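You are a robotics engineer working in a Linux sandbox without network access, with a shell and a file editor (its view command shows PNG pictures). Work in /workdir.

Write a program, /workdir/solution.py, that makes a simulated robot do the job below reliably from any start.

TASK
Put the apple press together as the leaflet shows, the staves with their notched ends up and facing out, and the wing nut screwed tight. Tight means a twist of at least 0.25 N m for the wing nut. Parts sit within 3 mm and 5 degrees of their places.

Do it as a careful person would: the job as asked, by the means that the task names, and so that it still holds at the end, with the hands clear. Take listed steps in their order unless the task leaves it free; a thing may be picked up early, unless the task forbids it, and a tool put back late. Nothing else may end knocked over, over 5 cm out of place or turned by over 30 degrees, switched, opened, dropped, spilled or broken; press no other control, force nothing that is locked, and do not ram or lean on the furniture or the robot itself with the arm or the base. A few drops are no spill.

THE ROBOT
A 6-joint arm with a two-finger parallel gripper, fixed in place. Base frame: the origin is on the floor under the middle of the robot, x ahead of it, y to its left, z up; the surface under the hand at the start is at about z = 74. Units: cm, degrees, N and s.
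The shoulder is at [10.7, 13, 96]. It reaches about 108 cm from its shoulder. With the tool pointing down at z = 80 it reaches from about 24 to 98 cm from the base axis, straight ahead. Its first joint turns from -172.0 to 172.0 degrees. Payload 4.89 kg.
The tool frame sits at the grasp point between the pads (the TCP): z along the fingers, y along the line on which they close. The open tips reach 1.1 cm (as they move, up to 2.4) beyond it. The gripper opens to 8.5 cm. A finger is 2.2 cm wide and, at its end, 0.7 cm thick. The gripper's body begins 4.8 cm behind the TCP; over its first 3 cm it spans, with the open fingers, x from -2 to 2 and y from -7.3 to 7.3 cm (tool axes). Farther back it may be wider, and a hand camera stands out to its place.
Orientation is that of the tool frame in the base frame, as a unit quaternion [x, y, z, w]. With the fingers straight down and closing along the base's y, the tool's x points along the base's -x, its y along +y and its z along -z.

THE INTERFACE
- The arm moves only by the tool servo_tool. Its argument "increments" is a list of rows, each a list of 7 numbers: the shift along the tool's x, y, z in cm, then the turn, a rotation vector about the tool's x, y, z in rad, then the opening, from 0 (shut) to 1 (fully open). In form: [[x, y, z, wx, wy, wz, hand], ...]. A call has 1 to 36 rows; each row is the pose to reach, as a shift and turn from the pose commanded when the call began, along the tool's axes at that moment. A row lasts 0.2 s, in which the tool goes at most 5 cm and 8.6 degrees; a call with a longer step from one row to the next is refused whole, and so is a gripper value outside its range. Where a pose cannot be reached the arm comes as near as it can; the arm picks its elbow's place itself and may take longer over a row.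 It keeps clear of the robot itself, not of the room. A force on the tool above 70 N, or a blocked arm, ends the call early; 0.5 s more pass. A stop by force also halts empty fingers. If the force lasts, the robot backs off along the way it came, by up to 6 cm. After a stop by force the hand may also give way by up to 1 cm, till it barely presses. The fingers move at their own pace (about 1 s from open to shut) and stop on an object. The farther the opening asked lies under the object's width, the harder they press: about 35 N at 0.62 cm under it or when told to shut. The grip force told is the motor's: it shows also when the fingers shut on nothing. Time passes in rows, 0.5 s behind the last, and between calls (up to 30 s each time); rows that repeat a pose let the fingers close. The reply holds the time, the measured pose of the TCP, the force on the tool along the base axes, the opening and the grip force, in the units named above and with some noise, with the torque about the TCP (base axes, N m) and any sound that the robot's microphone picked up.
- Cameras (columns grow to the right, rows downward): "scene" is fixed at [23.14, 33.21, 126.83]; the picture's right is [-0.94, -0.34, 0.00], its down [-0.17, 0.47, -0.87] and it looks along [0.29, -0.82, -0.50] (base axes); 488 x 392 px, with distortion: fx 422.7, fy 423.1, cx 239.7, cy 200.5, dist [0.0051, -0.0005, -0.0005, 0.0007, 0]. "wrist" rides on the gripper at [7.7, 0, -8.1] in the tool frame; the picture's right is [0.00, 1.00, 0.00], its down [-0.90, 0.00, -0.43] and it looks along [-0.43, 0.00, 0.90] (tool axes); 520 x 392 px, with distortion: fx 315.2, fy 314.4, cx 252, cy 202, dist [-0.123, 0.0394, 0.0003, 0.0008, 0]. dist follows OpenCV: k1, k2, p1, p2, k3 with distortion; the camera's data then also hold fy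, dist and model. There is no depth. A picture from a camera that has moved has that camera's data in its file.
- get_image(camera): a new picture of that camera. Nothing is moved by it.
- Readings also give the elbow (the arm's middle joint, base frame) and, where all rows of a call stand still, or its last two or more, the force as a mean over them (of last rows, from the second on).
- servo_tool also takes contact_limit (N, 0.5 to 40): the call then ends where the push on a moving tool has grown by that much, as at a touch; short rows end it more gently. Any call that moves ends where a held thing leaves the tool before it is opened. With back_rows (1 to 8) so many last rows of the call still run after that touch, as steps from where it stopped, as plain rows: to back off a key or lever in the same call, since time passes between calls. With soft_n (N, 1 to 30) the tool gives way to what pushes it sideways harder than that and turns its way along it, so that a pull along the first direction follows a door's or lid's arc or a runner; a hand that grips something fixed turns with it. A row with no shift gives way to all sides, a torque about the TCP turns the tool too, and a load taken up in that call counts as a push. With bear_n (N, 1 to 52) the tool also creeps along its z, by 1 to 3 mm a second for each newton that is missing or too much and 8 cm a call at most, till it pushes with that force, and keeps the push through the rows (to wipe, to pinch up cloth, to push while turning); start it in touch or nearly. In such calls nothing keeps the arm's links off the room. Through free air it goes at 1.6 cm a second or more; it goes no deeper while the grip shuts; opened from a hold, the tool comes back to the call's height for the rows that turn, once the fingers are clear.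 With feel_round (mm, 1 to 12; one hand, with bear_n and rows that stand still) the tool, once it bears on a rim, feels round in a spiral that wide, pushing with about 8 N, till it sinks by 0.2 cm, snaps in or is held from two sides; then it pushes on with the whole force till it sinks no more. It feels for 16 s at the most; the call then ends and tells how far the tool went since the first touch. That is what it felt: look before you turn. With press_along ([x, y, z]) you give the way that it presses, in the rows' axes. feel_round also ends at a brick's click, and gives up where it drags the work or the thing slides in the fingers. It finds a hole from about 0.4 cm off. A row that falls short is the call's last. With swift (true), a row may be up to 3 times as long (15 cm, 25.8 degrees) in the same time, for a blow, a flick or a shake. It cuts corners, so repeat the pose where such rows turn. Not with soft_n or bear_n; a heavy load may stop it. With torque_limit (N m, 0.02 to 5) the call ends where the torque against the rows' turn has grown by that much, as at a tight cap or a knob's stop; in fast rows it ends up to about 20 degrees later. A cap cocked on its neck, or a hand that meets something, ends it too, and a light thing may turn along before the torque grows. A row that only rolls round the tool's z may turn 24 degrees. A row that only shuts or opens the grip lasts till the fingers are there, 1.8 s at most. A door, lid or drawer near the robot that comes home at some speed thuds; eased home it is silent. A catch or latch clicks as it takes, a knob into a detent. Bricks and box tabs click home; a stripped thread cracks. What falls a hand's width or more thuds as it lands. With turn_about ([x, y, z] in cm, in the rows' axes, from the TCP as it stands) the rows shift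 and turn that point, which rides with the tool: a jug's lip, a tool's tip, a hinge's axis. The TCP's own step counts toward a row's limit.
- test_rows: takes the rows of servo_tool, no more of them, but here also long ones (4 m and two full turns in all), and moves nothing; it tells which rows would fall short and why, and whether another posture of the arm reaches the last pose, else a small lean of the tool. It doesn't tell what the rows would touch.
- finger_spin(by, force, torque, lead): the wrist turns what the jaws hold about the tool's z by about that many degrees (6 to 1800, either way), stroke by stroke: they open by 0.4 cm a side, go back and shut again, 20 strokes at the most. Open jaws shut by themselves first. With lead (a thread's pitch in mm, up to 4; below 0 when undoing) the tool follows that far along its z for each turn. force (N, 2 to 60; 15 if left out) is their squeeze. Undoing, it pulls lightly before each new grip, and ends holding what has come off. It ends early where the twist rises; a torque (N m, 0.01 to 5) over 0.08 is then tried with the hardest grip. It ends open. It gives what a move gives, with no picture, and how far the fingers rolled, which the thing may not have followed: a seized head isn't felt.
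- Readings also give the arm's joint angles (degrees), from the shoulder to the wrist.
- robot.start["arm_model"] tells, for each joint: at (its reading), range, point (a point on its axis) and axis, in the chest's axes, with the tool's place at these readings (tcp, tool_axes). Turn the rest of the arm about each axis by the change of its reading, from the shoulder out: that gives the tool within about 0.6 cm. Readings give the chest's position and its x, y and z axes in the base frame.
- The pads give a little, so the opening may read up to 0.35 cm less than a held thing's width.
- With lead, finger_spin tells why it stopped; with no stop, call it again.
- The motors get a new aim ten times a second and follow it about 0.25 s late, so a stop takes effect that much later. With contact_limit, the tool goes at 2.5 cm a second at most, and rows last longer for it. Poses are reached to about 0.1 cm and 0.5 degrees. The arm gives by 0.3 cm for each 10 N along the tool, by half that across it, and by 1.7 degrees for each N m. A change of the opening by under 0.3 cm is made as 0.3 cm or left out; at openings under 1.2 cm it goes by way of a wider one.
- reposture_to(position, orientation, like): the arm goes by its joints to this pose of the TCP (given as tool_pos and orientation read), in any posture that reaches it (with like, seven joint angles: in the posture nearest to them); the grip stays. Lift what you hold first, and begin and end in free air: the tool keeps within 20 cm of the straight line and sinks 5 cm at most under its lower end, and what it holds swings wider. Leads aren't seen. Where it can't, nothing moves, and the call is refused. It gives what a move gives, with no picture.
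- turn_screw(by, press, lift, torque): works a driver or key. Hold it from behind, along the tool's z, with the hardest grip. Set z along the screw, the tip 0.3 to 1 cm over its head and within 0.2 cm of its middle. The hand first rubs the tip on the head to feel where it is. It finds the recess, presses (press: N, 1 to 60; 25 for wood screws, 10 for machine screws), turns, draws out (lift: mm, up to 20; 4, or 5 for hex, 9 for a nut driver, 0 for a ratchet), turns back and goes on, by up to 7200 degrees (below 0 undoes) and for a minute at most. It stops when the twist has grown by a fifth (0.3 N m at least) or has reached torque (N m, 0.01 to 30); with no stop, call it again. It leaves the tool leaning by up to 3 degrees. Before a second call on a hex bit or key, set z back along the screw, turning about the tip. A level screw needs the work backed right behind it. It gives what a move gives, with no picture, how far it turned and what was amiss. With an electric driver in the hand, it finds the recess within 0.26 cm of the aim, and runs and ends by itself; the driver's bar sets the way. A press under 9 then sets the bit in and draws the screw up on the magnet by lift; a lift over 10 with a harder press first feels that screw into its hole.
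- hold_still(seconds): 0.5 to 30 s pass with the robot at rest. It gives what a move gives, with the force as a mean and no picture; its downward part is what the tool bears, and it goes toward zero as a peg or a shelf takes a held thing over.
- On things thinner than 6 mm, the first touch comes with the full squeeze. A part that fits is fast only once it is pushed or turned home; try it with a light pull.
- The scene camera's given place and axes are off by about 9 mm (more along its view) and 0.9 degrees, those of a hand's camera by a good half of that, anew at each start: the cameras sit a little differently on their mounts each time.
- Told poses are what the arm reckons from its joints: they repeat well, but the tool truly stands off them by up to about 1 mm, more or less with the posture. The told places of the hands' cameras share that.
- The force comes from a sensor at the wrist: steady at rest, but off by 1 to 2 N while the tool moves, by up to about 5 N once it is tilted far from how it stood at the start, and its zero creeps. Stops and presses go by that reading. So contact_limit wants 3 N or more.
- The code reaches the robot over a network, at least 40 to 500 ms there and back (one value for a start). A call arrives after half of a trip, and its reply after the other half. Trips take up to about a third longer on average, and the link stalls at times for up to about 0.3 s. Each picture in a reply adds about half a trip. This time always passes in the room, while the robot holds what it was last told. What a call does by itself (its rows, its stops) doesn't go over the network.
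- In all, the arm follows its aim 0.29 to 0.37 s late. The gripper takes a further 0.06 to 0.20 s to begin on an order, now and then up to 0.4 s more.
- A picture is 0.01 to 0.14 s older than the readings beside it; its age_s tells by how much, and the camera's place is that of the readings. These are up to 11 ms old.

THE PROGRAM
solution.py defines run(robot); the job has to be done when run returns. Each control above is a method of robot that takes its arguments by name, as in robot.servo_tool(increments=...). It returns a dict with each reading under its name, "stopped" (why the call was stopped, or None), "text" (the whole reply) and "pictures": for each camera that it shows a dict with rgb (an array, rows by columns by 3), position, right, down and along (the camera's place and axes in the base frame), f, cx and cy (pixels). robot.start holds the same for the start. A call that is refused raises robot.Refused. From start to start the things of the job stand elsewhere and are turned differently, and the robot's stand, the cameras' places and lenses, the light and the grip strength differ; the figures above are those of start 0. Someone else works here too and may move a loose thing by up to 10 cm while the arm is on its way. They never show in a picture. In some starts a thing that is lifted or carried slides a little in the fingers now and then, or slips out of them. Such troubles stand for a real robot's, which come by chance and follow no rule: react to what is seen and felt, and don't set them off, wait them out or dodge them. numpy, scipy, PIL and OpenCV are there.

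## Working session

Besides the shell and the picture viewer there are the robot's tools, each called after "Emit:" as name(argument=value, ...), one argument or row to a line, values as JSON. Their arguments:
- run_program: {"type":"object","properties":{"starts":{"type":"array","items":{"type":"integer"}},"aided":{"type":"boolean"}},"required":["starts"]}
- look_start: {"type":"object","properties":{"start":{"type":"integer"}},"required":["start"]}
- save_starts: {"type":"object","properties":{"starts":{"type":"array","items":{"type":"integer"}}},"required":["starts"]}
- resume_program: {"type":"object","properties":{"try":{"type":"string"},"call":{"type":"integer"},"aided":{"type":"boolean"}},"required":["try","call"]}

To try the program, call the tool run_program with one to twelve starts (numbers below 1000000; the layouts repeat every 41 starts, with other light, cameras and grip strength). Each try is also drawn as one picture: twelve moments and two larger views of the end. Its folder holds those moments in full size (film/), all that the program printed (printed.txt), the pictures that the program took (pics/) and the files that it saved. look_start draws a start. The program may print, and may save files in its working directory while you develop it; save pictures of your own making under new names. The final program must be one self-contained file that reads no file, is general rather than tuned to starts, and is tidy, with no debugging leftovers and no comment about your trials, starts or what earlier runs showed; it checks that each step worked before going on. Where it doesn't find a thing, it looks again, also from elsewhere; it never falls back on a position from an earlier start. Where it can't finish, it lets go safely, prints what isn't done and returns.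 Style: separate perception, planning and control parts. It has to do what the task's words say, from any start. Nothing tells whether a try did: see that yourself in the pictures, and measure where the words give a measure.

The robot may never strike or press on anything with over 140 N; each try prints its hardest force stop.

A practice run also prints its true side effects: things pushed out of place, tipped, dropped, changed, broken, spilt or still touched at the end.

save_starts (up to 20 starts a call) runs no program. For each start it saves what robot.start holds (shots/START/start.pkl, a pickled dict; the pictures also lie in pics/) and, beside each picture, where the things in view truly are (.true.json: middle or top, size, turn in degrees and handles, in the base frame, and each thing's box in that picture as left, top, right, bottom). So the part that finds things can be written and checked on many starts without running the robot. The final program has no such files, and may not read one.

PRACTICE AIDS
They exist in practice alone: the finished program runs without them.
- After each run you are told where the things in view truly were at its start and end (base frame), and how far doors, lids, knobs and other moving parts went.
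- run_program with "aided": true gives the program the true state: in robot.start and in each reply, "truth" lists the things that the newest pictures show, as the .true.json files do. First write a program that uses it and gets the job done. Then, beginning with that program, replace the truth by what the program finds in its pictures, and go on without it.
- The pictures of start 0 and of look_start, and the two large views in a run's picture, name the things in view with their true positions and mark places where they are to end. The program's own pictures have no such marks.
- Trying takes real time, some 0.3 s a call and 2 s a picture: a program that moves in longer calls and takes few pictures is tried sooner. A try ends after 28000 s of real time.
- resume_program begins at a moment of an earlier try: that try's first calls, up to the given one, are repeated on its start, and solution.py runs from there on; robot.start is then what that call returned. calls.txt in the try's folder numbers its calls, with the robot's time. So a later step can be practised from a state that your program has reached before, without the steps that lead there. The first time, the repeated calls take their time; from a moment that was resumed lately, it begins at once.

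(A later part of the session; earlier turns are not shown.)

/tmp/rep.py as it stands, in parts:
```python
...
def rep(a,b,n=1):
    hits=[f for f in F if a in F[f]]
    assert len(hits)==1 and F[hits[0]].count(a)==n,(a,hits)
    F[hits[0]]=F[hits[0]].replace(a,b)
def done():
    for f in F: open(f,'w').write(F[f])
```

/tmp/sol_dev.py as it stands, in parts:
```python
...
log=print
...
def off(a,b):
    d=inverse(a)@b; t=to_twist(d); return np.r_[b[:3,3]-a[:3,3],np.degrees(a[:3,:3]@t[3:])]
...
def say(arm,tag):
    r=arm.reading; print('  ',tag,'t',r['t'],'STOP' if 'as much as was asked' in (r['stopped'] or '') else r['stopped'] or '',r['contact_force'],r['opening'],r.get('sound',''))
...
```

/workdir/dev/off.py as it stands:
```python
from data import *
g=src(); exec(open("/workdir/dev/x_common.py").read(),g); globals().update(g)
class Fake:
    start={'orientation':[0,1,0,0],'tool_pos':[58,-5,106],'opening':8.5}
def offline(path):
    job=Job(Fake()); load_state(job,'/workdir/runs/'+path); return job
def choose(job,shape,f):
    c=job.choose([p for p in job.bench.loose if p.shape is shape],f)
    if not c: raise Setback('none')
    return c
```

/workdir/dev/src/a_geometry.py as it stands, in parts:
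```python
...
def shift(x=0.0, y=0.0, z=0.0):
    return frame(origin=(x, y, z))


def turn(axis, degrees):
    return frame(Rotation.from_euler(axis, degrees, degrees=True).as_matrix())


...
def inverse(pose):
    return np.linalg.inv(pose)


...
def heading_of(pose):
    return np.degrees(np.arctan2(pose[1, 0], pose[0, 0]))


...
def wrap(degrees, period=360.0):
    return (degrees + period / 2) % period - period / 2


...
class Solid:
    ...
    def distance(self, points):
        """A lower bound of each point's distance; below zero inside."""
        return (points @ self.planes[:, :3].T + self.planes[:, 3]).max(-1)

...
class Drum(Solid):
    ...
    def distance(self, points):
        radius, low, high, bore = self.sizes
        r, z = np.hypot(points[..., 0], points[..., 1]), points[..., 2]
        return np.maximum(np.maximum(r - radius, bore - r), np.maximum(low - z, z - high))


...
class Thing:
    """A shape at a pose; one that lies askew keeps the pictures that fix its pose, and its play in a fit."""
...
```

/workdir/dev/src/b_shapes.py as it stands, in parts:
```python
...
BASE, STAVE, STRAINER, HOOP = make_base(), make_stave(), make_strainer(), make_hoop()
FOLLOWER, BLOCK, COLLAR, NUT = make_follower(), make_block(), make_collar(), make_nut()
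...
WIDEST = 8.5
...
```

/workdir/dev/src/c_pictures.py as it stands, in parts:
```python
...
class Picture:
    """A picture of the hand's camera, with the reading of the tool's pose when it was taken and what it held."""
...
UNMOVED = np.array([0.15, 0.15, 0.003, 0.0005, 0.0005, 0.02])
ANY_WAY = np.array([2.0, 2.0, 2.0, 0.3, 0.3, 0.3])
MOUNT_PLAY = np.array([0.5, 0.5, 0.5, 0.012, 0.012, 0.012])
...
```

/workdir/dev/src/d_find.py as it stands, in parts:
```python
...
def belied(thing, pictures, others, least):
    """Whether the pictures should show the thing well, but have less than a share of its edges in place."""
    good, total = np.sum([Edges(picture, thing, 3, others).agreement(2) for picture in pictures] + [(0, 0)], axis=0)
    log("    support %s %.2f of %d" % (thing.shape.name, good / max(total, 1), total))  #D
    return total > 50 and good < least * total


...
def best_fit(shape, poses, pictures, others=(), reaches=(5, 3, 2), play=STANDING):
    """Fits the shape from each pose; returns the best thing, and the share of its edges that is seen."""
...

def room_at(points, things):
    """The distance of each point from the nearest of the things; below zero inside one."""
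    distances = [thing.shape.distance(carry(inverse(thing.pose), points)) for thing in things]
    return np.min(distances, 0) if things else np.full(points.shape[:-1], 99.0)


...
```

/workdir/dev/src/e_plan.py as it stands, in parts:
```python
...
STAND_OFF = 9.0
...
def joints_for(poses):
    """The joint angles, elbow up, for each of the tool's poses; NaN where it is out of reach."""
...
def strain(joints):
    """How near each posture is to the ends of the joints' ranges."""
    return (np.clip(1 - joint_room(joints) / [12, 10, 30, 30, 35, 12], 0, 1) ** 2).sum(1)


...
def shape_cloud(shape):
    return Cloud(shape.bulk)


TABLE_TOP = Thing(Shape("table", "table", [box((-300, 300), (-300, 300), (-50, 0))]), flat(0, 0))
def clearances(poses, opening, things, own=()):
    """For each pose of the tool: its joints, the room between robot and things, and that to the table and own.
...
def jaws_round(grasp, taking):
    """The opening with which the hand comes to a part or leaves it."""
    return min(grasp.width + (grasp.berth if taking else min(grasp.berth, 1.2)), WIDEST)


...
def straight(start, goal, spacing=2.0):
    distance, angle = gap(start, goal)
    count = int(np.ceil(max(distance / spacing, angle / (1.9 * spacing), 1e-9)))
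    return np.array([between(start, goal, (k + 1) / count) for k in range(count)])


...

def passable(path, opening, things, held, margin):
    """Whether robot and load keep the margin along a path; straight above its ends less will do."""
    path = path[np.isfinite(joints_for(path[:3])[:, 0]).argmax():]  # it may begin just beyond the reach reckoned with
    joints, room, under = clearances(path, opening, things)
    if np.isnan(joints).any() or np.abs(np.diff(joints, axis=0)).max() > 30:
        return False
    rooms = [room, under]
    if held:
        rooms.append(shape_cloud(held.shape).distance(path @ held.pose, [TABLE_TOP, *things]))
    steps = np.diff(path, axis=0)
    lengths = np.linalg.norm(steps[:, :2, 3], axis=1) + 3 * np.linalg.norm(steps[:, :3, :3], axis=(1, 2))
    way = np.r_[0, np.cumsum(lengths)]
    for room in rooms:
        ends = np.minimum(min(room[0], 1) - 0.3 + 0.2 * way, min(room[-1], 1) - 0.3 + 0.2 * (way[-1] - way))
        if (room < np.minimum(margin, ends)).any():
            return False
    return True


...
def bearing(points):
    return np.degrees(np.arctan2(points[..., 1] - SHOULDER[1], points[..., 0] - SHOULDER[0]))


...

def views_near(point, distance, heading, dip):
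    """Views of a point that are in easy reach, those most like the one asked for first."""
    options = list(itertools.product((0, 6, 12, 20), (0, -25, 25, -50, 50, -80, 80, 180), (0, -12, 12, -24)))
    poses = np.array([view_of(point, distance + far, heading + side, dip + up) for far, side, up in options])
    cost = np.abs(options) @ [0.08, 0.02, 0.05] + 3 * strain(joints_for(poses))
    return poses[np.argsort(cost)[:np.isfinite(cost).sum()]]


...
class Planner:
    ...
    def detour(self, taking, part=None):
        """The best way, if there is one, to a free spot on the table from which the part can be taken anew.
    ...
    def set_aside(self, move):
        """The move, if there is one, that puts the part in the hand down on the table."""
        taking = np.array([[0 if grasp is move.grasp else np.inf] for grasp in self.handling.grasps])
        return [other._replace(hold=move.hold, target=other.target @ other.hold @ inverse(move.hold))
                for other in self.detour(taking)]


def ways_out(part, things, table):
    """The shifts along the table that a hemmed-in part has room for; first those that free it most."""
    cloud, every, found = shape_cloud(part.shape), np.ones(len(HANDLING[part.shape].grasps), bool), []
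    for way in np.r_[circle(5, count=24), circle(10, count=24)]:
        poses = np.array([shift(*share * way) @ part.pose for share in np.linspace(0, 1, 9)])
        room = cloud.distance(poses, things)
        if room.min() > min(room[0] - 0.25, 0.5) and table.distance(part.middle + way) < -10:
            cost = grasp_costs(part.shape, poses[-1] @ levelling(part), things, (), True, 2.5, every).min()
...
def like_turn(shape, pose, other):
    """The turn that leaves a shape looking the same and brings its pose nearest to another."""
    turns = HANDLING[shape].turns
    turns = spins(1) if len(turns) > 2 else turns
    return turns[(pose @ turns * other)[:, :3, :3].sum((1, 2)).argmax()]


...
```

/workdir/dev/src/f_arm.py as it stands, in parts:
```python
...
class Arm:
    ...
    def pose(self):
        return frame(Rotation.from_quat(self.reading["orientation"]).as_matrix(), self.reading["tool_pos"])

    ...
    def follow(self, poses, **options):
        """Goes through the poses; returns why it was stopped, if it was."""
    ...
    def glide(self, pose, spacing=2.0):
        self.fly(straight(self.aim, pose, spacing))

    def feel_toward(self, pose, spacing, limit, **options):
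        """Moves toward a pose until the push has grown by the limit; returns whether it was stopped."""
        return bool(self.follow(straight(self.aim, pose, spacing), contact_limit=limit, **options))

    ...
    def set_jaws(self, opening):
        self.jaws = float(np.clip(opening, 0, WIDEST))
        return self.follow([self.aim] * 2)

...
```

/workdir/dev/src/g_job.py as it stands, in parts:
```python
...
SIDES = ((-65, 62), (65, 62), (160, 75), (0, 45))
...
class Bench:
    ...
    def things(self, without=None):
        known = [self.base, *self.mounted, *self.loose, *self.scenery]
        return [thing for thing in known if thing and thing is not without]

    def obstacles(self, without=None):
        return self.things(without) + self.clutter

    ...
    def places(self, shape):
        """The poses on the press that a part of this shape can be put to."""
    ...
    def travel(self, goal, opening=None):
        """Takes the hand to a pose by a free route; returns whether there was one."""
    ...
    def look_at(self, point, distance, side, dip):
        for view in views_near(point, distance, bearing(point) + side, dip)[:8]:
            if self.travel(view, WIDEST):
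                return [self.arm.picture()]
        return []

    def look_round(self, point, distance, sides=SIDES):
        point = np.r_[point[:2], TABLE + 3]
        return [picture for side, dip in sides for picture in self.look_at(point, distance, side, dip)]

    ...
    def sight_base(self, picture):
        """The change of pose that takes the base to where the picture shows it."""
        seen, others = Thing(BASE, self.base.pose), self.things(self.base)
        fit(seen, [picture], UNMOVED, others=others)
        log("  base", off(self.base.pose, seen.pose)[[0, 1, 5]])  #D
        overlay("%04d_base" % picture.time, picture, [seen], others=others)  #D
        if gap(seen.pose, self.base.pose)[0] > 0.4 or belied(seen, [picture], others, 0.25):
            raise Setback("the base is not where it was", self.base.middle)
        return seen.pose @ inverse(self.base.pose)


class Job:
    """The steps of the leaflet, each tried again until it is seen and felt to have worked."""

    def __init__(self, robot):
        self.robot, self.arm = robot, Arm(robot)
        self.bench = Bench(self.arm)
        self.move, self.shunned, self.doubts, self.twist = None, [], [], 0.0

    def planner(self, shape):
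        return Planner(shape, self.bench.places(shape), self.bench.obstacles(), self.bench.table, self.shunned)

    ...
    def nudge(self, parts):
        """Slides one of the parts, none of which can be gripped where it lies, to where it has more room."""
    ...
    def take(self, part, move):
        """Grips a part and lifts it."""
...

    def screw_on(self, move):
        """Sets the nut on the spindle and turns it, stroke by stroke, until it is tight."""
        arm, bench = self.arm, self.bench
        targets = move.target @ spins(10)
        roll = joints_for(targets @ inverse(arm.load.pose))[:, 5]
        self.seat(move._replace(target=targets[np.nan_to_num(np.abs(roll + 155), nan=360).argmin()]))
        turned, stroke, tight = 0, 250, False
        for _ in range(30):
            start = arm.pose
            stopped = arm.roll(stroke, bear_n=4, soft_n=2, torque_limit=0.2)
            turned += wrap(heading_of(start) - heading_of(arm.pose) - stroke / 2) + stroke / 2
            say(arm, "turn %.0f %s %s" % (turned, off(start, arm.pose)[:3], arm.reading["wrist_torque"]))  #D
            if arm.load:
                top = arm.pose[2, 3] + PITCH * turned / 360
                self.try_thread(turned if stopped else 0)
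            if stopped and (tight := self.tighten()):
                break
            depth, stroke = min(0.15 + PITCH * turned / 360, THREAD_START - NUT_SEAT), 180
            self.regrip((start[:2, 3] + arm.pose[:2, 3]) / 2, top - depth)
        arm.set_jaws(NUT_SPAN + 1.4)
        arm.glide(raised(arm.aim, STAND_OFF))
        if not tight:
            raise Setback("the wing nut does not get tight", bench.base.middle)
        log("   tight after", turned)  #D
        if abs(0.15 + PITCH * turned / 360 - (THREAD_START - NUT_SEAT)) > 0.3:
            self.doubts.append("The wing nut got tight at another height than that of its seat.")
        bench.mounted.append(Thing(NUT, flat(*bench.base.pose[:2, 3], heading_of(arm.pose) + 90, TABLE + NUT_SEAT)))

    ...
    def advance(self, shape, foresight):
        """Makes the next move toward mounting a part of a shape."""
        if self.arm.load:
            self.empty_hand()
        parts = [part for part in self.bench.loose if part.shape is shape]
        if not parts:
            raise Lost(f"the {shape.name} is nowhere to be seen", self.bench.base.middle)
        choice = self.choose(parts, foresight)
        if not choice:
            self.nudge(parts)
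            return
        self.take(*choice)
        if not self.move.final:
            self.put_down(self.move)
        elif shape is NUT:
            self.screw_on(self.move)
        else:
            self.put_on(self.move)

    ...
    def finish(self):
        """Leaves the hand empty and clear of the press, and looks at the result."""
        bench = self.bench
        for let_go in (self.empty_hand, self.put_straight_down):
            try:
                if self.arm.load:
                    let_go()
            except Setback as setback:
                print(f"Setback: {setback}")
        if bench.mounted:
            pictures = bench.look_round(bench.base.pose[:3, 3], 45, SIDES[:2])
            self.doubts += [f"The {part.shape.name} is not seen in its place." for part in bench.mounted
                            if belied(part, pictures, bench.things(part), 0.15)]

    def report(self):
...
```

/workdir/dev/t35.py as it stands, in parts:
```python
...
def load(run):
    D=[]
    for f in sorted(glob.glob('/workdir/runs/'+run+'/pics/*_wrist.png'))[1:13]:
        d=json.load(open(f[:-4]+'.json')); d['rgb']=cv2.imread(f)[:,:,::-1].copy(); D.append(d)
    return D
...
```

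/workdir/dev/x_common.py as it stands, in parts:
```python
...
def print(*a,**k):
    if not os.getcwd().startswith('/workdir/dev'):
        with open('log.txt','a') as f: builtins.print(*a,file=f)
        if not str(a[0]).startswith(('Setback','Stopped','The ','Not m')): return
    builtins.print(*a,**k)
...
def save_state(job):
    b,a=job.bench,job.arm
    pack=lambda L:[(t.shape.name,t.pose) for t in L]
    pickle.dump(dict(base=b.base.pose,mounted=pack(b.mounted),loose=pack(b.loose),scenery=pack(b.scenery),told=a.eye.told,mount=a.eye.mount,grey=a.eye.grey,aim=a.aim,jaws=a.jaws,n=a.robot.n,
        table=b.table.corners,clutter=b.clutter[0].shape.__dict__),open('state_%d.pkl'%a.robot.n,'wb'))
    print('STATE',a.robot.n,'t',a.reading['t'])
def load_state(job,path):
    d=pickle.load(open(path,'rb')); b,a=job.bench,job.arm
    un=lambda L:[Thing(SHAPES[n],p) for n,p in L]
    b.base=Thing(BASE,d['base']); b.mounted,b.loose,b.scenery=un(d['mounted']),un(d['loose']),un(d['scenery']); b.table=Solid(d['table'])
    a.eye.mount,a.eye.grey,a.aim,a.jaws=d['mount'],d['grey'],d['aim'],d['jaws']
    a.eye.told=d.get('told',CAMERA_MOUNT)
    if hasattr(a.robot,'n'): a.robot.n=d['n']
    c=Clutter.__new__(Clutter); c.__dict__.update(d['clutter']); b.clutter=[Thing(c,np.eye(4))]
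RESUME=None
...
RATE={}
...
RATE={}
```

View /workdir/v/o.png

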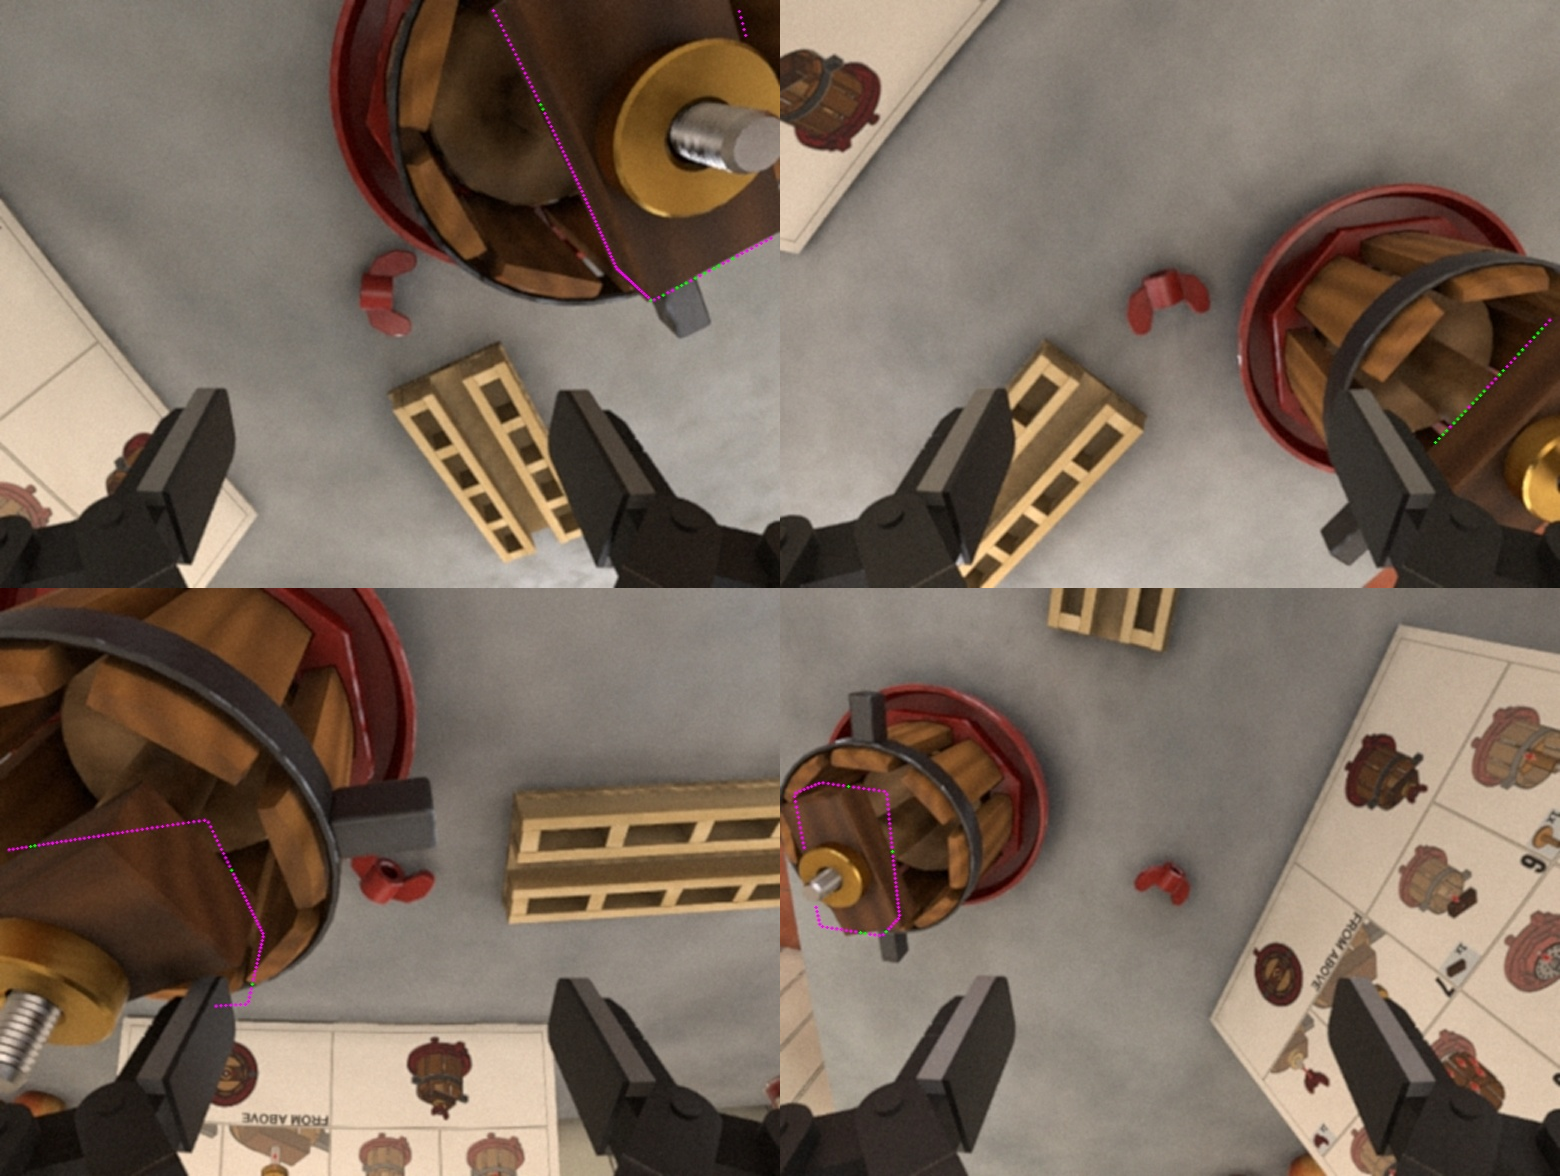

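```bash
cd /workdir/dev; cat /tmp/rep.py; cp -r src src_v6; cat src/b_shapes.py | sed -n 1,173p; grep -n "def between" -A12 src/a_geometry.py; grep -n "def gap" -A8 src/a_geometry.py; cat go.sh build.py
```

```text
import glob
F={f:open(f).read() for f in glob.glob('/workdir/dev/src/*.py')}
def rep(a,b,n=1):
    hits=[f for f in F if a in F[f]]
    assert len(hits)==1 and F[hits[0]].count(a)==n,(a,hits)
    F[hits[0]]=F[hits[0]].replace(a,b)
def done():
    for f in F: open(f,'w').write(F[f])
# =============================================================================
# Shapes of the things and of the hand
# =============================================================================
# Each part's origin is the middle of its underside.  A stave's notch faces its +x.

RIM_RADIUS, RIM_TOP, PAN_RADIUS, PAN_BOTTOM = 9.48, 4.38, 9.15, 2.27
SPOUT_END, SPOUT_HALF, SPOUT_BOTTOM, SPOUT_TOP = 11.73, 1.08, 2.6, 4.1
RING_TOP, RING_INNER, RING_OUTER = 4.6, 5.0, 7.255
POCKET_INNER, POCKET_OUTER, POCKET_HALF, BULGE = 5.33, 6.8, 1.94, 0.27
FLOOR, SPINDLE_RADIUS, SPINDLE_TOP = 3.0, 0.6, 19.9
STAVE_HALF, STAVE_INNER, STAVE_OUTER, STAVE_NOTCH, STAVE_TIP = 1.88, 5.37, 6.77, 6.42, 6.09
STAVE_SHOULDER, STAVE_BEVEL, STAVE_HEIGHT = 8.6, 10.5, 11.0
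STAVE_MIDDLE = (STAVE_INNER + STAVE_OUTER) / 2
STAVE_HEAD = (STAVE_INNER + STAVE_NOTCH) / 2 - STAVE_MIDDLE
SIEVE_RADIUS, SIEVE_TOP, SIEVE_INNER, SIEVE_OUTER, SIEVE_HOLE = 4.6, 0.38, 2.19, 3.78, 0.263
HUB_RADIUS, HUB_TOP, BORE = 1.2, 2.3, 0.665
HOOP_INNER, HOOP_OUTER, HOOP_HEIGHT, LUG_END, LUG_HALF = 6.52, 6.81, 1.72, 9.55, 0.66
DISC_RADIUS, DISC_TOP, TUBE_RADIUS, TUBE_TOP = 4.93, 1.05, 1.47, 9.1
BLOCK_LONG, BLOCK_WIDE, BLOCK_TOP = 4.37, 2.08, 2.34
COLLAR_RADIUS, COLLAR_TOP = 1.83, 1.18
NUT_RADIUS, NUT_TOP, WING_HALF, NUT_SPAN = 1.18, 2.0, 0.33, 5.56
THREAD_START, PITCH = 19.4, 0.175
WING = [(1.1, 0.36), (2.19, 0.85), (2.78, 2.06), (2.65, 3.12), (2.31, 3.38), (1.73, 3.31), (1.1, 2.05)]
HOLDER_LONG, HOLDER_WIDE, HOLDER_PLATE = 10.6, 4.52, 0.5
RAIL_LONG, RAIL_INNER, RAIL_OUTER, RAIL_TOP = 10.54, 1.2, 4.22, 2.5
LEAFLET_HALF, LEAFLET_RIDGE, LEAFLET_TOP, LEAFLET_DEPTH = 21.07, 15.1, 27.3, 18.4


def arc_section(inner, outer, half, z):
    """A section with a flat inner side and a rounded outer side."""
    y = np.linspace(-half, half, 7)
    x = outer - BULGE * (y / half) ** 2
    return np.c_[np.r_[inner, x, inner], np.r_[-half, y, half], np.full(9, z)]


def octagon(apothem, z):
    return carry(turn("z", 22.5), circle(apothem / np.cos(np.pi / 8), z, 8))


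def make_base():
    """The spout points along +x, in line with the first pocket."""
    pan = Solid(np.r_[circle(PAN_RADIUS, PAN_BOTTOM, 72), circle(RIM_RADIUS, RIM_TOP, 72)])
    spout = box((PAN_RADIUS - 0.2, SPOUT_END), (-SPOUT_HALF, SPOUT_HALF), (SPOUT_BOTTOM, SPOUT_TOP))
    spindle = Drum(SPINDLE_RADIUS, FLOOR, SPINDLE_TOP)
    pocket = arc_section(POCKET_INNER, POCKET_OUTER, POCKET_HALF, RING_TOP)
    patches = [dark_patch(carry(turn("z", 45 * k), pocket)) for k in range(8)]
    patches.append(dark_patch(octagon(RING_OUTER, RING_TOP), dark_inside=False))
    bulk = [Drum(RIM_RADIUS, 0, RING_TOP, RING_INNER), Drum(RIM_RADIUS, 0, FLOOR), spout, spindle]
    shape = Shape("base", "red", [pan, spout, spindle], patches, outlined=[pan, spout], bulk=bulk)
    shape.hides = lambda eye, points, grow=0.0: spindle.crossed(eye, points, grow + 0.15)
    return shape


def make_stave():
    def section(outer, z, half=STAVE_HALF):
        return arc_section(STAVE_INNER, outer, half, z) - [STAVE_MIDDLE, 0, 0]

    body = Solid(np.r_[section(STAVE_OUTER, 0), section(STAVE_OUTER, STAVE_SHOULDER)])
    head = Solid(np.r_[section(STAVE_NOTCH, STAVE_SHOULDER - 1), section(STAVE_NOTCH, STAVE_BEVEL),
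                       section(STAVE_TIP, STAVE_HEIGHT)])
    creases = []
    for side, (outer, z) in itertools.product((1, -1), ((STAVE_OUTER, STAVE_SHOULDER), (STAVE_TIP, STAVE_HEIGHT))):
        creases.append(crease(*section(outer, z)[::side][:2], (0, -side, 0)))
    return Shape("stave", "oak", [body, head], creases)


def make_strainer():
    holes = np.r_[circle(SIEVE_INNER, SIEVE_TOP, 8), circle(SIEVE_OUTER, SIEVE_TOP, 16)]
    patches = [dark_patch(circle(SIEVE_HOLE, SIEVE_TOP, 6, hole)) for hole in holes]
    patches.append(dark_patch(circle(BORE, HUB_TOP, 24)))
    solids = [Drum(SIEVE_RADIUS, 0, SIEVE_TOP), Drum(HUB_RADIUS, 0, HUB_TOP)]
    return Shape("strainer", "steel", solids, patches, outlined=[])


def make_hoop():
    count = 40
    outer, inner = circle(HOOP_OUTER, 0, count), circle(HOOP_INNER, 0, count)
    solids = []
    for k in range(count):
        foot = np.array([outer[k - 1], outer[k], inner[k - 1], inner[k]])
        solids.append(Solid(np.r_[foot, foot + HOOP_HEIGHT * UP]))
    lugs = [box((side * (HOOP_INNER + 0.1), side * LUG_END), (-LUG_HALF, LUG_HALF), (0, HOOP_HEIGHT))
            for side in (1, -1)]
    return Shape("hoop", "iron", solids + lugs, bulk=[Drum(HOOP_OUTER, 0, HOOP_HEIGHT, HOOP_INNER)] + lugs)


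def make_follower():
    solids = [Drum(DISC_RADIUS, 0, DISC_TOP), Drum(TUBE_RADIUS, 0.5, TUBE_TOP)]
    return Shape("follower", "beech", solids, [dark_patch(circle(BORE, TUBE_TOP, 24))])


def make_block():
    solid = box((-BLOCK_LONG, BLOCK_LONG), (-BLOCK_WIDE, BLOCK_WIDE), (0, BLOCK_TOP))
    return Shape("block", "walnut", [solid])


def make_collar():
    return Shape("collar", "brass", [Drum(COLLAR_RADIUS, 0, COLLAR_TOP)])


def make_nut():
    wings = [Solid([(side * x, y, z) for x, z in WING for y in (-WING_HALF, WING_HALF)]) for side in (1, -1)]
    return Shape("wing nut", "red", [Drum(NUT_RADIUS - 0.02, 0, NUT_TOP)] + wings)


def make_holder():
    plate = box((-HOLDER_LONG, HOLDER_LONG), (-HOLDER_WIDE, HOLDER_WIDE), (0, HOLDER_PLATE))
    rails = [box((-RAIL_LONG, RAIL_LONG), (side * RAIL_INNER, side * RAIL_OUTER), (0, RAIL_TOP)) for side in (1, -1)]
    return Shape("stave holder", "pine", [plate] + rails)


def make_leaflet():
    """The origin is the middle of the lower edge; the sheet leans back toward +x."""
    section = [(0, 0), (LEAFLET_RIDGE, LEAFLET_TOP), (LEAFLET_DEPTH, 0)]
    return Shape("leaflet", "paper", [Solid([(x, y, z) for x, z in section for y in (-LEAFLET_HALF, LEAFLET_HALF)])])


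BASE, STAVE, STRAINER, HOOP = make_base(), make_stave(), make_strainer(), make_hoop()
FOLLOWER, BLOCK, COLLAR, NUT = make_follower(), make_block(), make_collar(), make_nut()
LEAFLET, HOLDER = make_leaflet(), make_holder()
FOLLOWER_ON_SIDE = turn("y", 90 + np.degrees(np.arctan2(DISC_RADIUS - TUBE_RADIUS, TUBE_TOP - DISC_TOP)))

WIDEST = 8.5
PAD_GAP, PAD_HALF, PAD_TIP, PAD_RUBBER, PAD_BACK = 4.228, 1.09, 1.055, 0.14, -2.67
CAMERA_MOUNT = shift(7.675, 0, -8.04) @ turn("y", -25.46) @ turn("z", 90)


def tip_reach(opening):
    """How far the fingertips stand beyond the grasp point."""
    return 5.72 * np.sqrt(1 - ((opening / 2 - 0.57) / 5.72) ** 2) - 3.31


@functools.lru_cache(None)
def make_hand(opening):
    """The gripper in the tool's frame; its bulk takes in the body and the camera."""
    h, tip = opening / 2, tip_reach(opening)
    knuckle = np.radians(46.0 * (1 - opening / WIDEST))
    elbow = (3.06 + 3.17 * np.cos(knuckle - 0.12), -8.3 + 3.17 * np.sin(knuckle - 0.12))

    def link(side, a, b, half_x, thick):
        ring = circle(thick, count=8)[:, :2]
        return Solid([(x, side * y, z) for y, z in np.r_[ring + a, ring + b] for x in (-half_x, half_x)])

    pads = [box((-1.1, 1.1), (side * h, side * (h + 0.72)), (tip - 3.75, tip)) for side in (1, -1)]
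    rest = []
    for side in (1, -1):
        rest += [box((-0.8, 0.8), (side * (h + 0.7), side * (h + 1.4)), (tip - 4.5, tip - 0.8)),
                 link(side, (h + 0.75, tip - 4.45), (h + 2.55, tip - 5.1), 1.35, 0.62),
                 link(side, (h + 2.55, tip - 5.1), elbow, 1.2, 0.7),
                 link(side, (3.06, -8.3), elbow, 1.2, 0.7),
                 link(side, (1.32, -7.7), (h + 0.75, tip - 4.45), 1.95, 0.6)]
    rest.append(box((-2, 2), (-4.3, 4.3), (-9.6, -6.5)))
    behind = [Drum(3.9, -15, -9.5), box((-5.4, -3), (-1.5, 1.5), (-12.8, -8.2)), box((3, 8), (-1.3, 1.3), (-13, -10.3)),
              Solid(carry(shift(8.2, 0, -10.3) @ turn("y", -25.5), box(*[(-1.5, 1.5)] * 3).corners))]
    return Shape("hand", "iron", pads + rest, bulk=pads + rest + behind)


def make_pad_marks():
    """Sharp edges on the two open pads: the tip, the far side, and two of the bright flank."""
    edges = []
    for side in (1, -1):
        inner, flank = side * PAD_GAP, side * (PAD_GAP + PAD_RUBBER)
        near, far = PAD_TIP - 3.5, PAD_TIP - 0.7
        edges += [((-0.6, inner, PAD_TIP), (0.6, inner, PAD_TIP), (0, 0, -1), (0, -side, 0)),
                  ((-PAD_HALF, inner, near), (-PAD_HALF, inner, far), (1, 0, 0), (0, -side, 0)),
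                  ((PAD_HALF, flank, near), (PAD_HALF, flank, far), (0, -side, 0), (1, 0, 0)),
                  ((PAD_HALF, flank + side * 0.1, PAD_BACK), (PAD_HALF, flank + side * 0.55, PAD_BACK),
                   (0, 0, -1), (1, 0, 0))]
    marks = (*np.array(edges, float).swapaxes(0, 1), np.full(len(edges), SHADE))
    return Shape("pads", "iron", [box((-1, 1), (-1, 1), (-30, -29))], [marks], outlined=[])


PAD_MARKS = make_pad_marks()
67:def between(a, b, share):
68-    return a @ from_twist(to_twist(inverse(a) @ b) * share)
69-
70-
71-def gap(a, b):
72-    """Distance and angle in degrees between two poses."""
73-    twist = to_twist(inverse(a) @ b)
74-    return np.linalg.norm(twist[:3]), np.degrees(np.linalg.norm(twist[3:]))
75-
76-
77-def raised(pose, height):
78-    return shift(z=height) @ pose
79-
71:def gap(a, b):
72-    """Distance and angle in degrees between two poses."""
73-    twist = to_twist(inverse(a) @ b)
74-    return np.linalg.norm(twist[:3]), np.degrees(np.linalg.norm(twist[3:]))
75-
76-
77-def raised(pose, height):
78-    return shift(z=height) @ pose
79-
#!/bin/bash
# go.sh RESUME_PATH|- 'RATE dict'
cd /workdir/dev
if [ "$1" = "-" ]; then R=None; else R="'/workdir/runs/$1'"; fi
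sed -i "s|^RESUME=.*|RESUME=$R|" x_common.py; sed -i '$ d' x_common.py; echo "RATE=$2" >> x_common.py
python3 build.py x_common.py; python3 -c "import ast;ast.parse(open('/workdir/solution.py').read())"; tail -2 x_common.py | cut -c1-80
"""usage: build.py [--final] [extra dev files]"""
import glob,sys
final='--final' in sys.argv
files=sorted(glob.glob('/workdir/dev/src/*.py'))+[a for a in sys.argv[1:] if a!='--final']
parts=[open(f).read().rstrip('\n') for f in files]
text='\n\n\n'.join(parts)+'\n'
if final: text=''.join(l for l in text.splitlines(True) if not l.rstrip().endswith('#D'))
open('/workdir/solution.py','w').write(text)
```

```bash
cd /workdir/dev; python3 - <<'E'
exec(open('/tmp/rep.py').read())
rep('''def passable(path, opening, things, held, margin):
    """Whether robot and load keep the margin along a path; straight above its ends less will do."""
    path = path[np.isfinite(joints_for(path[:3])[:, 0]).argmax():]  # it may begin just beyond the reach reckoned with
    joints, room, under = clearances(path, opening, things)
    if np.isnan(joints).any() or np.abs(np.diff(joints, axis=0)).max() > 30:
        return False
    rooms = [room, under]
    if held:
        rooms.append(shape_cloud(held.shape).distance(path @ held.pose, [TABLE_TOP, *things]))
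''','''def rooms_at(poses, opening, things, held):
    """For each pose of the tool: its joints, and the rooms that robot and load have to the things and the table."""
    joints, *rooms = clearances(poses, opening, things)
    if held:
        rooms.append(shape_cloud(held.shape).distance(poses @ held.pose, [TABLE_TOP, *things]))
    return joints, np.array(rooms)


def passable(path, opening, things, held, margin):
    """Whether robot and load keep the margin along a path; straight above its ends less will do."""
    path = path[np.isfinite(joints_for(path[:3])[:, 0]).argmax():]  # it may begin just beyond the reach reckoned with
    joints, rooms = rooms_at(path, opening, things, held)
    if np.isnan(joints).any() or np.abs(np.diff(joints, axis=0)).max() > 30:
        return False
''')
rep('''def views_near(point, distance, heading, dip):
    """Views of a point that are in easy reach, those most like the one asked for first."""''',
'''def views_near(point, distance, heading, dip, things, held):
    """Views of a point that are in easy reach and well clear of things, those most like the one asked for first."""''')
rep('''    cost = np.abs(options) @ [0.08, 0.02, 0.05] + 3 * strain(joints_for(poses))
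''','''    joints, rooms = rooms_at(poses, WIDEST, things, held)
    cost = np.where(rooms.min(0) > 3.5, np.abs(options) @ [0.08, 0.02, 0.05] + 3 * strain(joints), np.inf)
''')
rep("views_near(point, distance, bearing(point) + side, dip)[:8]","views_near(point, distance, bearing(point) + side, dip, self.obstacles(), self.arm.load)[:8]")
rep('''ANY_WAY = np.array(''','''ON_SPINDLE = np.array([0.1, 0.1, 0.003, 0.0005, 0.0005, 0.2])
ANY_WAY = np.array(''')
rep('''def room_at(points, things):''','''def swung(part, pictures, others):
    """The pose in which the pictures show a part that is free to swing about the spindle."""
    starts = [part.pose @ turn("z", degrees) for degrees in range(0, 180, 12)]
    near, share = best_fit(part.shape, starts[:1], pictures, others, (6, 3, 2), ON_SPINDLE)
    far, better = best_fit(part.shape, starts[1:], pictures, others, (6, 3, 2), ON_SPINDLE)
    log("  swung %s %.2f %.1f  %.2f %.1f" % (part.shape.name, share, off(part.pose, near.pose)[5], better, off(part.pose, far.pose)[5]))  #D
    seen = far if better > share + 0.08 else near
    return part.pose @ turn("z", heading_of(seen.pose) - heading_of(part.pose)) if better + share > 0.4 else part.pose


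def room_at(points, things):''')
done()
E
grep -n "rooms_at\|room_at" src/*.py | head -20; ls -d ../runs/04[5-9]* ../runs/05* | tr '\n' ' '; ls ../runs/05[0-2]*/state* | wc -l
```

```text
src/d_find.py:116:def room_at(points, things):
src/d_find.py:124:    return room_at(carry(thing.pose, np.r_[inner, thing.shape.middle[None]]), others).min() < -0.1
src/d_find.py:206:        self.room = room_at(self.cells, [*others, *clutter])
src/d_find.py:254:            worth, room = self.worth(points), np.minimum(room_at(points, self.others), points[:, 2] - TABLE)
src/e_plan.py:312:def rooms_at(poses, opening, things, held):
src/e_plan.py:323:    joints, rooms = rooms_at(path, opening, things, held)
src/e_plan.py:382:    joints, rooms = rooms_at(poses, WIDEST, things, held)
src/e_plan.py:439:    low, high = room_at(points, things), room_at(points + 8 * UP, things)
../runs/045_start57 ../runs/046_start57 ../runs/046_start65 ../runs/046_start66 ../runs/046_start67 ../runs/046_start71 ../runs/046_start72 ../runs/046_start73 ../runs/046_start76 ../runs/046_start78 ../runs/046_start79 ../runs/046_start80 ../runs/046_start84 ../runs/047_start57 ../runs/047_start65 ../runs/047_start67 ../runs/047_start71 ../runs/047_start72 ../runs/047_start76 ../runs/047_start80 ../runs/047_start84 ../runs/051_start234567 ../runs/051_start57 ../runs/051_start80 ../runs/052_start234567 ../runs/052_start57 ../runs/052_start65 ../runs/052_start67 ../runs/052_start72 ../runs/052_start76 ../runs/052_start80 ../runs/052_start84 ../runs/053_start1234 ../runs/053_start163 ../runs/053_start20000 ../runs/053_start271828 ../runs/053_start300 ../runs/053_start31415 ../runs/053_start4321 ../runs/053_start600001 ../runs/054_start1500 ../runs/054_start150000 ../runs/054_start2718 ../runs/054_start411 ../runs/054_start44444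 ../runs/054_start808080 ../runs/054_start822 ../runs/054_start9001 ../runs/055_start1500 ../runs/056_start0 ../runs/056_start65 ../runs/057_start39 ../runs/058_start12314 ../runs/058_start16439 ../runs/058_start20536 ../runs/058_start24604 ../runs/058_start28726 ../runs/058_start32809 ../runs/058_start4124 ../runs/058_start8216 ../runs/059_start205017 ../runs/059_start369020 ../runs/059_start36905 ../runs/059_start41008 ../runs/059_start492027 ../runs/059_start697030 ../runs/059_start82011 ../runs/059_start943037 112
```

```bash
cd /workdir/dev; sed -i 's/rooms_at(/loaded_clearances(/' src/e_plan.py; cat > t42.py <<'E'
from off import *
import json,sys
from PIL import Image
for d in sorted(glob.glob('/workdir/runs/04[4-7]*')+glob.glob('/workdir/runs/05[126]*')):
    st=sorted(glob.glob(d+'/state_*.pkl'),key=lambda f:int(f.split('_')[-1][:-4]))
    if not st: continue
    job=offline(st[-1][len('/workdir/runs/'):]); b=job.bench
    if len(b.mounted)<13: continue
    fs=sorted(glob.glob(d+'/pics/*_wrist.json'),key=lambda f:int(os.path.basename(f).split('_')[0]))[-2:]
    P=[]
    for f in fs:
        j=json.load(open(f)); j['rgb']=np.array(Image.open(f[:-4]+'png').convert('RGB')); P.append(Picture(j,job.arm.eye,np.eye(4),WIDEST))
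    t=time.time(); print(d[-16:])
    for part in b.mounted:
        if part.shape in(HOOP,BLOCK):
            for a in (0,25):
                q=Thing(part.shape,part.pose@turn('z',a))
                p=swung(q,P,b.things(part)); print('      ->',a,round(wrap(heading_of(p)-heading_of(part.pose),180),1),round(time.time()-t,1))
E
timeout 550 python3 t42.py > /tmp/t42.txt; python3 - <<'E'
import re
L=open('/tmp/t42.txt').read().split('\n')
out=[];cur=''
for l in L:
    if 'start' in l: out.append(cur); cur=l
    elif 'swung' in l: cur+=' |'+l.replace('swung','').strip()[:5]+' '+' '.join(l.split()[2:])
    elif '->' in l: cur+=' => '+l.split()[2]
print('\n'.join(out+[cur])); print(L[-2])
E
```

```text
runs/044_start51 |hoop  0.78 0.5 0.55 119.2 => 0.5 |hoop  0.48 -0.7 0.78 155.5 => 0.5 |block 0.57 -0.1 0.56 179.8 => -0.1 |block 0.09 -1.6 0.57 154.8 => -0.2
runs/044_start52 |hoop  0.78 0.0 0.66 106.7 => 0.0 |hoop  0.60 -0.2 0.78 155.0 => 0.0 |block 0.66 0.1 0.62 179.6 => 0.1 |block 0.09 1.0 0.66 155.1 => 0.1
runs/044_start53 |hoop  0.79 0.4 0.59 144.0 => 0.4 |hoop  0.52 -1.3 0.79 155.4 => 0.4 |block 0.76 -0.8 0.76 -0.7 => -0.8 |block 0.09 0.8 0.77 154.2 => -0.8
runs/044_start54 |hoop  0.76 0.2 0.58 170.2 => 0.2 |hoop  0.51 1.1 0.77 155.1 => 0.1 |block 0.59 -0.5 0.59 179.3 => -0.5 |block 0.10 3.0 0.59 154.4 => -0.6
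runs/044_start55 |hoop  0.77 -0.5 0.63 169.9 => -0.5 |hoop  0.57 0.7 0.78 154.5 => -0.5 |block 0.53 0.1 0.52 0.2 => 0.1 |block 0.06 -1.3 0.54 155.1 => 0.1
runs/044_start56 |hoop  0.73 -0.6 0.61 170.3 => -0.6 |hoop  0.54 -2.0 0.74 154.4 => -0.6 |block 0.61 0.1 0.59 179.6 => 0.1 |block 0.12 -4.2 0.61 155.1 => 0.1
runs/044_start57 |hoop  0.73 -0.4 0.65 23.7 => -0.4 |hoop  0.65 -1.3 0.73 154.6 => 23.7 |block 0.71 -0.1 0.71 179.8 => -0.1 |block 0.07 -0.2 0.70 154.9 => -0.1
runs/044_start59 |hoop  0.78 -0.0 0.61 122.0 => -0.0 |hoop  0.55 1.1 0.78 154.9 => -0.1 |block 0.59 -0.4 0.59 -0.3 => -0.4 |block 0.09 -0.9 0.58 154.6 => -0.4
runs/044_start60 |hoop  0.73 0.2 0.64 12.3 => 0.2 |hoop  0.57 0.7 0.73 155.2 => 0.2 |block 0.54 -0.6 0.54 -0.5 => -0.6 |block 0.10 0.1 0.54 154.6 => -0.4
runs/044_start61 |hoop  0.78 -0.7 0.68 11.3 => -0.7 |hoop  0.58 -0.6 0.78 154.3 => -0.7 |block 0.61 0.6 0.61 -179.5 => 0.6 |block 0.13 -2.3 0.62 155.7 => 0.7
runs/044_start62 |hoop  0.77 0.1 0.62 170.6 => 0.1 |hoop  0.54 0.9 0.77 155.1 => 0.1 |block 0.69 -0.4 0.70 179.4 => -0.4 |block 0.11 -1.4 0.69 154.4 => -0.6
runs/047_start57 |hoop  0.32 -0.4 0.34 155.9 => -0.4 |hoop  0.33 -0.9 0.34 142.9 => 24.1 |block 0.53 0.2 0.55 -179.9 => 0.2 |block 0.09 0.7 0.56 155.6 => 0.6
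runs/047_start65 |hoop  0.58 -0.2 0.46 156.5 => -0.2 |hoop  0.43 1.5 0.58 154.8 => -0.2 |block 0.53 -0.7 0.53 -0.2 => -0.7 |block 0.05 -1.3 0.53 154.3 => -0.7
runs/047_start71 |hoop  0.73 0.4 0.58 170.1 => 0.4 |hoop  0.60 0.3 0.72 155.4 => 0.4 |block 0.66 -0.5 0.64 179.4 => -0.5 |block 0.07 0.1 0.66 154.5 => -0.5
runs/047_start72 |hoop  0.77 -0.4 0.62 58.9 => -0.4 |hoop  0.58 0.3 0.77 154.6 => -0.4 |block 0.65 0.1 0.63 179.8 => 0.1 |block 0.07 -1.1 0.65 155.1 => 0.1
runs/047_start76 |hoop  0.15 2.7 0.16 25.3 => 0.0 |hoop  0.15 0.4 0.16 144.7 => 25.0 |block 0.06 3.5 0.09 91.3 => 0.0 |block 0.05 6.9 0.09 65.5 => 25.0
runs/047_start84 |hoop  0.76 -0.1 0.61 170.7 => -0.1 |hoop  0.55 -0.4 0.74 154.9 => -0.1 |block 0.63 0.1 0.62 179.8 => 0.1 |block 0.08 1.8 0.64 155.2 => 0.2
/052_start234567 |hoop  0.77 -0.7 0.64 170.7 => -0.7 |hoop  0.52 -0.6 0.77 154.3 => -0.7 |block 0.60 0.1 0.60 179.8 => 0.1 |block 0.12 -5.6 0.61 154.9 => -0.1
runs/052_start57 |hoop  0.72 -0.4 0.65 23.9 => -0.4 |hoop  0.64 -1.2 0.72 154.7 => 23.8 |block 0.58 0.3 0.57 -179.8 => 0.3 |block 0.05 -3.3 0.58 155.3 => 0.3
runs/052_start65 |hoop  0.68 -0.4 0.52 170.3 => -0.4 |hoop  0.45 2.8 0.67 154.6 => -0.4 |block 0.51 -0.2 0.52 179.4 => -0.2 |block 0.09 -0.7 0.51 154.8 => -0.2
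runs/052_start67 |hoop  0.79 -0.2 0.67 10.8 => -0.2 |hoop  0.60 -0.4 0.78 154.8 => -0.2 |block 0.58 -0.4 0.60 -0.2 => -0.4 |block 0.09 -2.1 0.58 154.3 => -0.7
runs/052_start72 |hoop  0.77 -0.1 0.62 47.4 => -0.1 |hoop  0.59 -0.4 0.77 154.9 => -0.1 |block 0.60 -0.4 0.60 179.5 => -0.4 |block 0.08 1.1 0.61 154.6 => -0.4
runs/052_start76 |hoop  0.80 0.1 0.67 11.7 => 0.1 |hoop  0.61 -0.6 0.80 155.1 => 0.1 |block 0.47 -0.5 0.49 -0.4 => -0.5 |block 0.08 3.5 0.48 154.6 => -0.4
runs/052_start80 |hoop  0.61 0.3 0.47 107.9 => 0.3 |hoop  0.45 1.2 0.61 155.3 => 0.3 |block 0.56 -0.3 0.57 0.2 => -0.3 |block 0.07 -3.2 0.56 155.2 => 0.2
runs/052_start84 |hoop  0.79 -0.3 0.62 170.6 => -0.3 |hoop  0.57 -0.6 0.78 154.7 => -0.3 |block 0.60 0.1 0.60 179.9 => 0.1 |block 0.09 -1.8 0.60 155.1 => 0.1
      -> 25 0.1 9.7
```

```bash
cd /workdir/dev; python3 - <<'E'
exec(open('/tmp/rep.py').read())
rep('''    seen = far if better > share + 0.08 else near
    return part.pose @ turn("z", heading_of(seen.pose) - heading_of(part.pose)) if better + share > 0.4 else part.pose
''','''    seen = part if max(share, better) < 0.4 else far if better > share + 0.04 else near
    return part.pose @ turn("z", heading_of(seen.pose) - heading_of(part.pose))
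''')
rep('''                for other in self.detour(taking)]
''','''                for other in self.detour(taking)]

    def swing_back(self, part):
        """The grasp and the tool's path, if there are any, that turn a mounted part about the spindle to its place."""
        place = self.places[0] @ like_turn(self.shape, self.places[0], part.pose)
        costs = sum(self.costs(pose, part, True, 0, self.every) for pose in (part.pose, place))
        k, spin = np.unravel_index(costs.argmin(), costs.shape)
        grasp, poses = self.handling.grasps[k], np.r_[part.pose[None], straight(part.pose, place, 1.0)]
        return [(grasp, poses @ self.handling.turns[spin] @ grasp.pose)] if np.isfinite(costs.min()) else []
''')
rep('''        return seen.pose @ inverse(self.base.pose)

''','''        return seen.pose @ inverse(self.base.pose)

    def astray(self):
        """Looks at the press; returns the mounted parts that have swung about the spindle, and those not seen."""
        pictures = self.look_round(self.base.pose[:3, 3], 45, SIDES[:2])
        lengthwise = [part for part in self.mounted if part.shape in (HOOP, BLOCK)]
        for part in lengthwise:
            part.pose = swung(part, pictures, self.things(part))
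        angles = [wrap(heading_of(part.pose) - heading_of(self.places(part.shape)[0]), 180) for part in lengthwise]
        return ([part for part, angle in zip(lengthwise, angles) if abs(angle) > 2.5],
                [part for part in self.mounted if belied(part, pictures, self.things(part), 0.15)])

''')
rep('''    def screw_on(self, move):''','''    def square_up(self):
        """Turns the hoop and the block back to their places, if they have swung about the spindle."""
        arm, bench = self.arm, self.bench
        for _ in range(4):
            ways = [(part, *way) for part in bench.astray()[0] for way in self.planner(part.shape).swing_back(part)]
            if not ways:
                return
            part, grasp, path = ways[0]
            if bench.travel(path[0] @ shift(z=-STAND_OFF), jaws_round(grasp, True)):
                if not arm.feel_toward(path[0], 0.5, 6):
                    arm.set_jaws(0)
                    say(arm, "NOTE swing %s" % part.shape.name)  #D
                    arm.follow(path[1:], contact_limit=10)
                    say(arm, "swung")  #D
                    part.pose = arm.pose @ inverse(path[0]) @ part.pose
                    arm.set_jaws(jaws_round(grasp, False))
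                arm.glide(arm.aim @ shift(z=-STAND_OFF))

    def screw_on(self, move):''')
rep('''            self.nudge(parts)
            return
        self.take(*choice)
''','''            self.nudge(parts)
            return
        if shape is NUT and choice[1].final:
            self.square_up()
        self.take(*choice)
''')
rep('''            pictures = bench.look_round(bench.base.pose[:3, 3], 45, SIDES[:2])
            self.doubts += [f"The {part.shape.name} is not seen in its place." for part in bench.mounted
                            if belied(part, pictures, bench.things(part), 0.15)]
''','''            self.doubts += [f"The {part.shape.name} is not seen in its place." for part in sum(bench.astray(), [])]
''')
done()
E
grep -n "def wrap" -A4 src/a_geometry.py; grep -n "def heading_of" -A4 src/a_geometry.py; ls ../runs/052_start84/state* ../runs/052_start67/state*
```

```text
89:def wrap(degrees, period=360.0):
90-    return (degrees + period / 2) % period - period / 2
91-
92-
93-def circle(radius, z=0.0, count=48, centre=(0, 0)):
81:def heading_of(pose):
82-    return np.degrees(np.arctan2(pose[1, 0], pose[0, 0]))
83-
84-
85-def lean_of(pose):
../runs/052_start67/state_104.pkl
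../runs/052_start67/state_128.pkl
../runs/052_start67/state_153.pkl
../runs/052_start67/state_174.pkl
../runs/052_start67/state_200.pkl
../runs/052_start67/state_227.pkl
../runs/052_start67/state_249.pkl
../runs/052_start67/state_269.pkl
../runs/052_start67/state_292.pkl
../runs/052_start67/state_314.pkl
../runs/052_start67/state_334.pkl
../runs/052_start67/state_37.pkl
../runs/052_start67/state_57.pkl
../runs/052_start67/state_80.pkl
../runs/052_start84/state_124.pkl
../runs/052_start84/state_149.pkl
../runs/052_start84/state_169.pkl
../runs/052_start84/state_191.pkl
../runs/052_start84/state_214.pkl
../runs/052_start84/state_234.pkl
../runs/052_start84/state_255.pkl
../runs/052_start84/state_347.pkl
../runs/052_start84/state_369.pkl
../runs/052_start84/state_37.pkl
../runs/052_start84/state_393.pkl
../runs/052_start84/state_413.pkl
../runs/052_start84/state_433.pkl
../runs/052_start84/state_57.pkl
```

```bash
cd /workdir/dev; python3 - <<'E'
s=open('x_common.py').read()
s=s.replace('''    print('STATE',a.robot.n,'t',a.reading['t'])
''','''    print('STATE',a.robot.n,'t',a.reading['t'])
    if 'swing' in RATE and len(b.mounted)==13:
        rng=np.random.default_rng(int(a.reading['t']*10)); true=b.places
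        by={s:rng.choice([-1,1])*rng.uniform(*RATE['swing']) for s in(HOOP,BLOCK)}; print('SABOTAGE swing',list(by.values()))
        b.places=lambda s:[true(s)[0]@turn('z',by[s])] if s in by else true(s)
        job.square_up(); b.places=true; print('SABOTAGE done')
        for p in b.mounted:
            if p.shape in by: p.pose=true(p.shape)[0]
''')
open('x_common.py','w').write(s)
E
./go.sh - "{'*':0,'swing':(8,35)}"; awk 'length>120' src/*.py | grep -v '#D$'
```

```text
    if rng.random()<RATE.get(a.load.shape.name,RATE['*']): FUSE[:]=int(rng.integ
RATE={'*':0,'swing':(8,35)}
```

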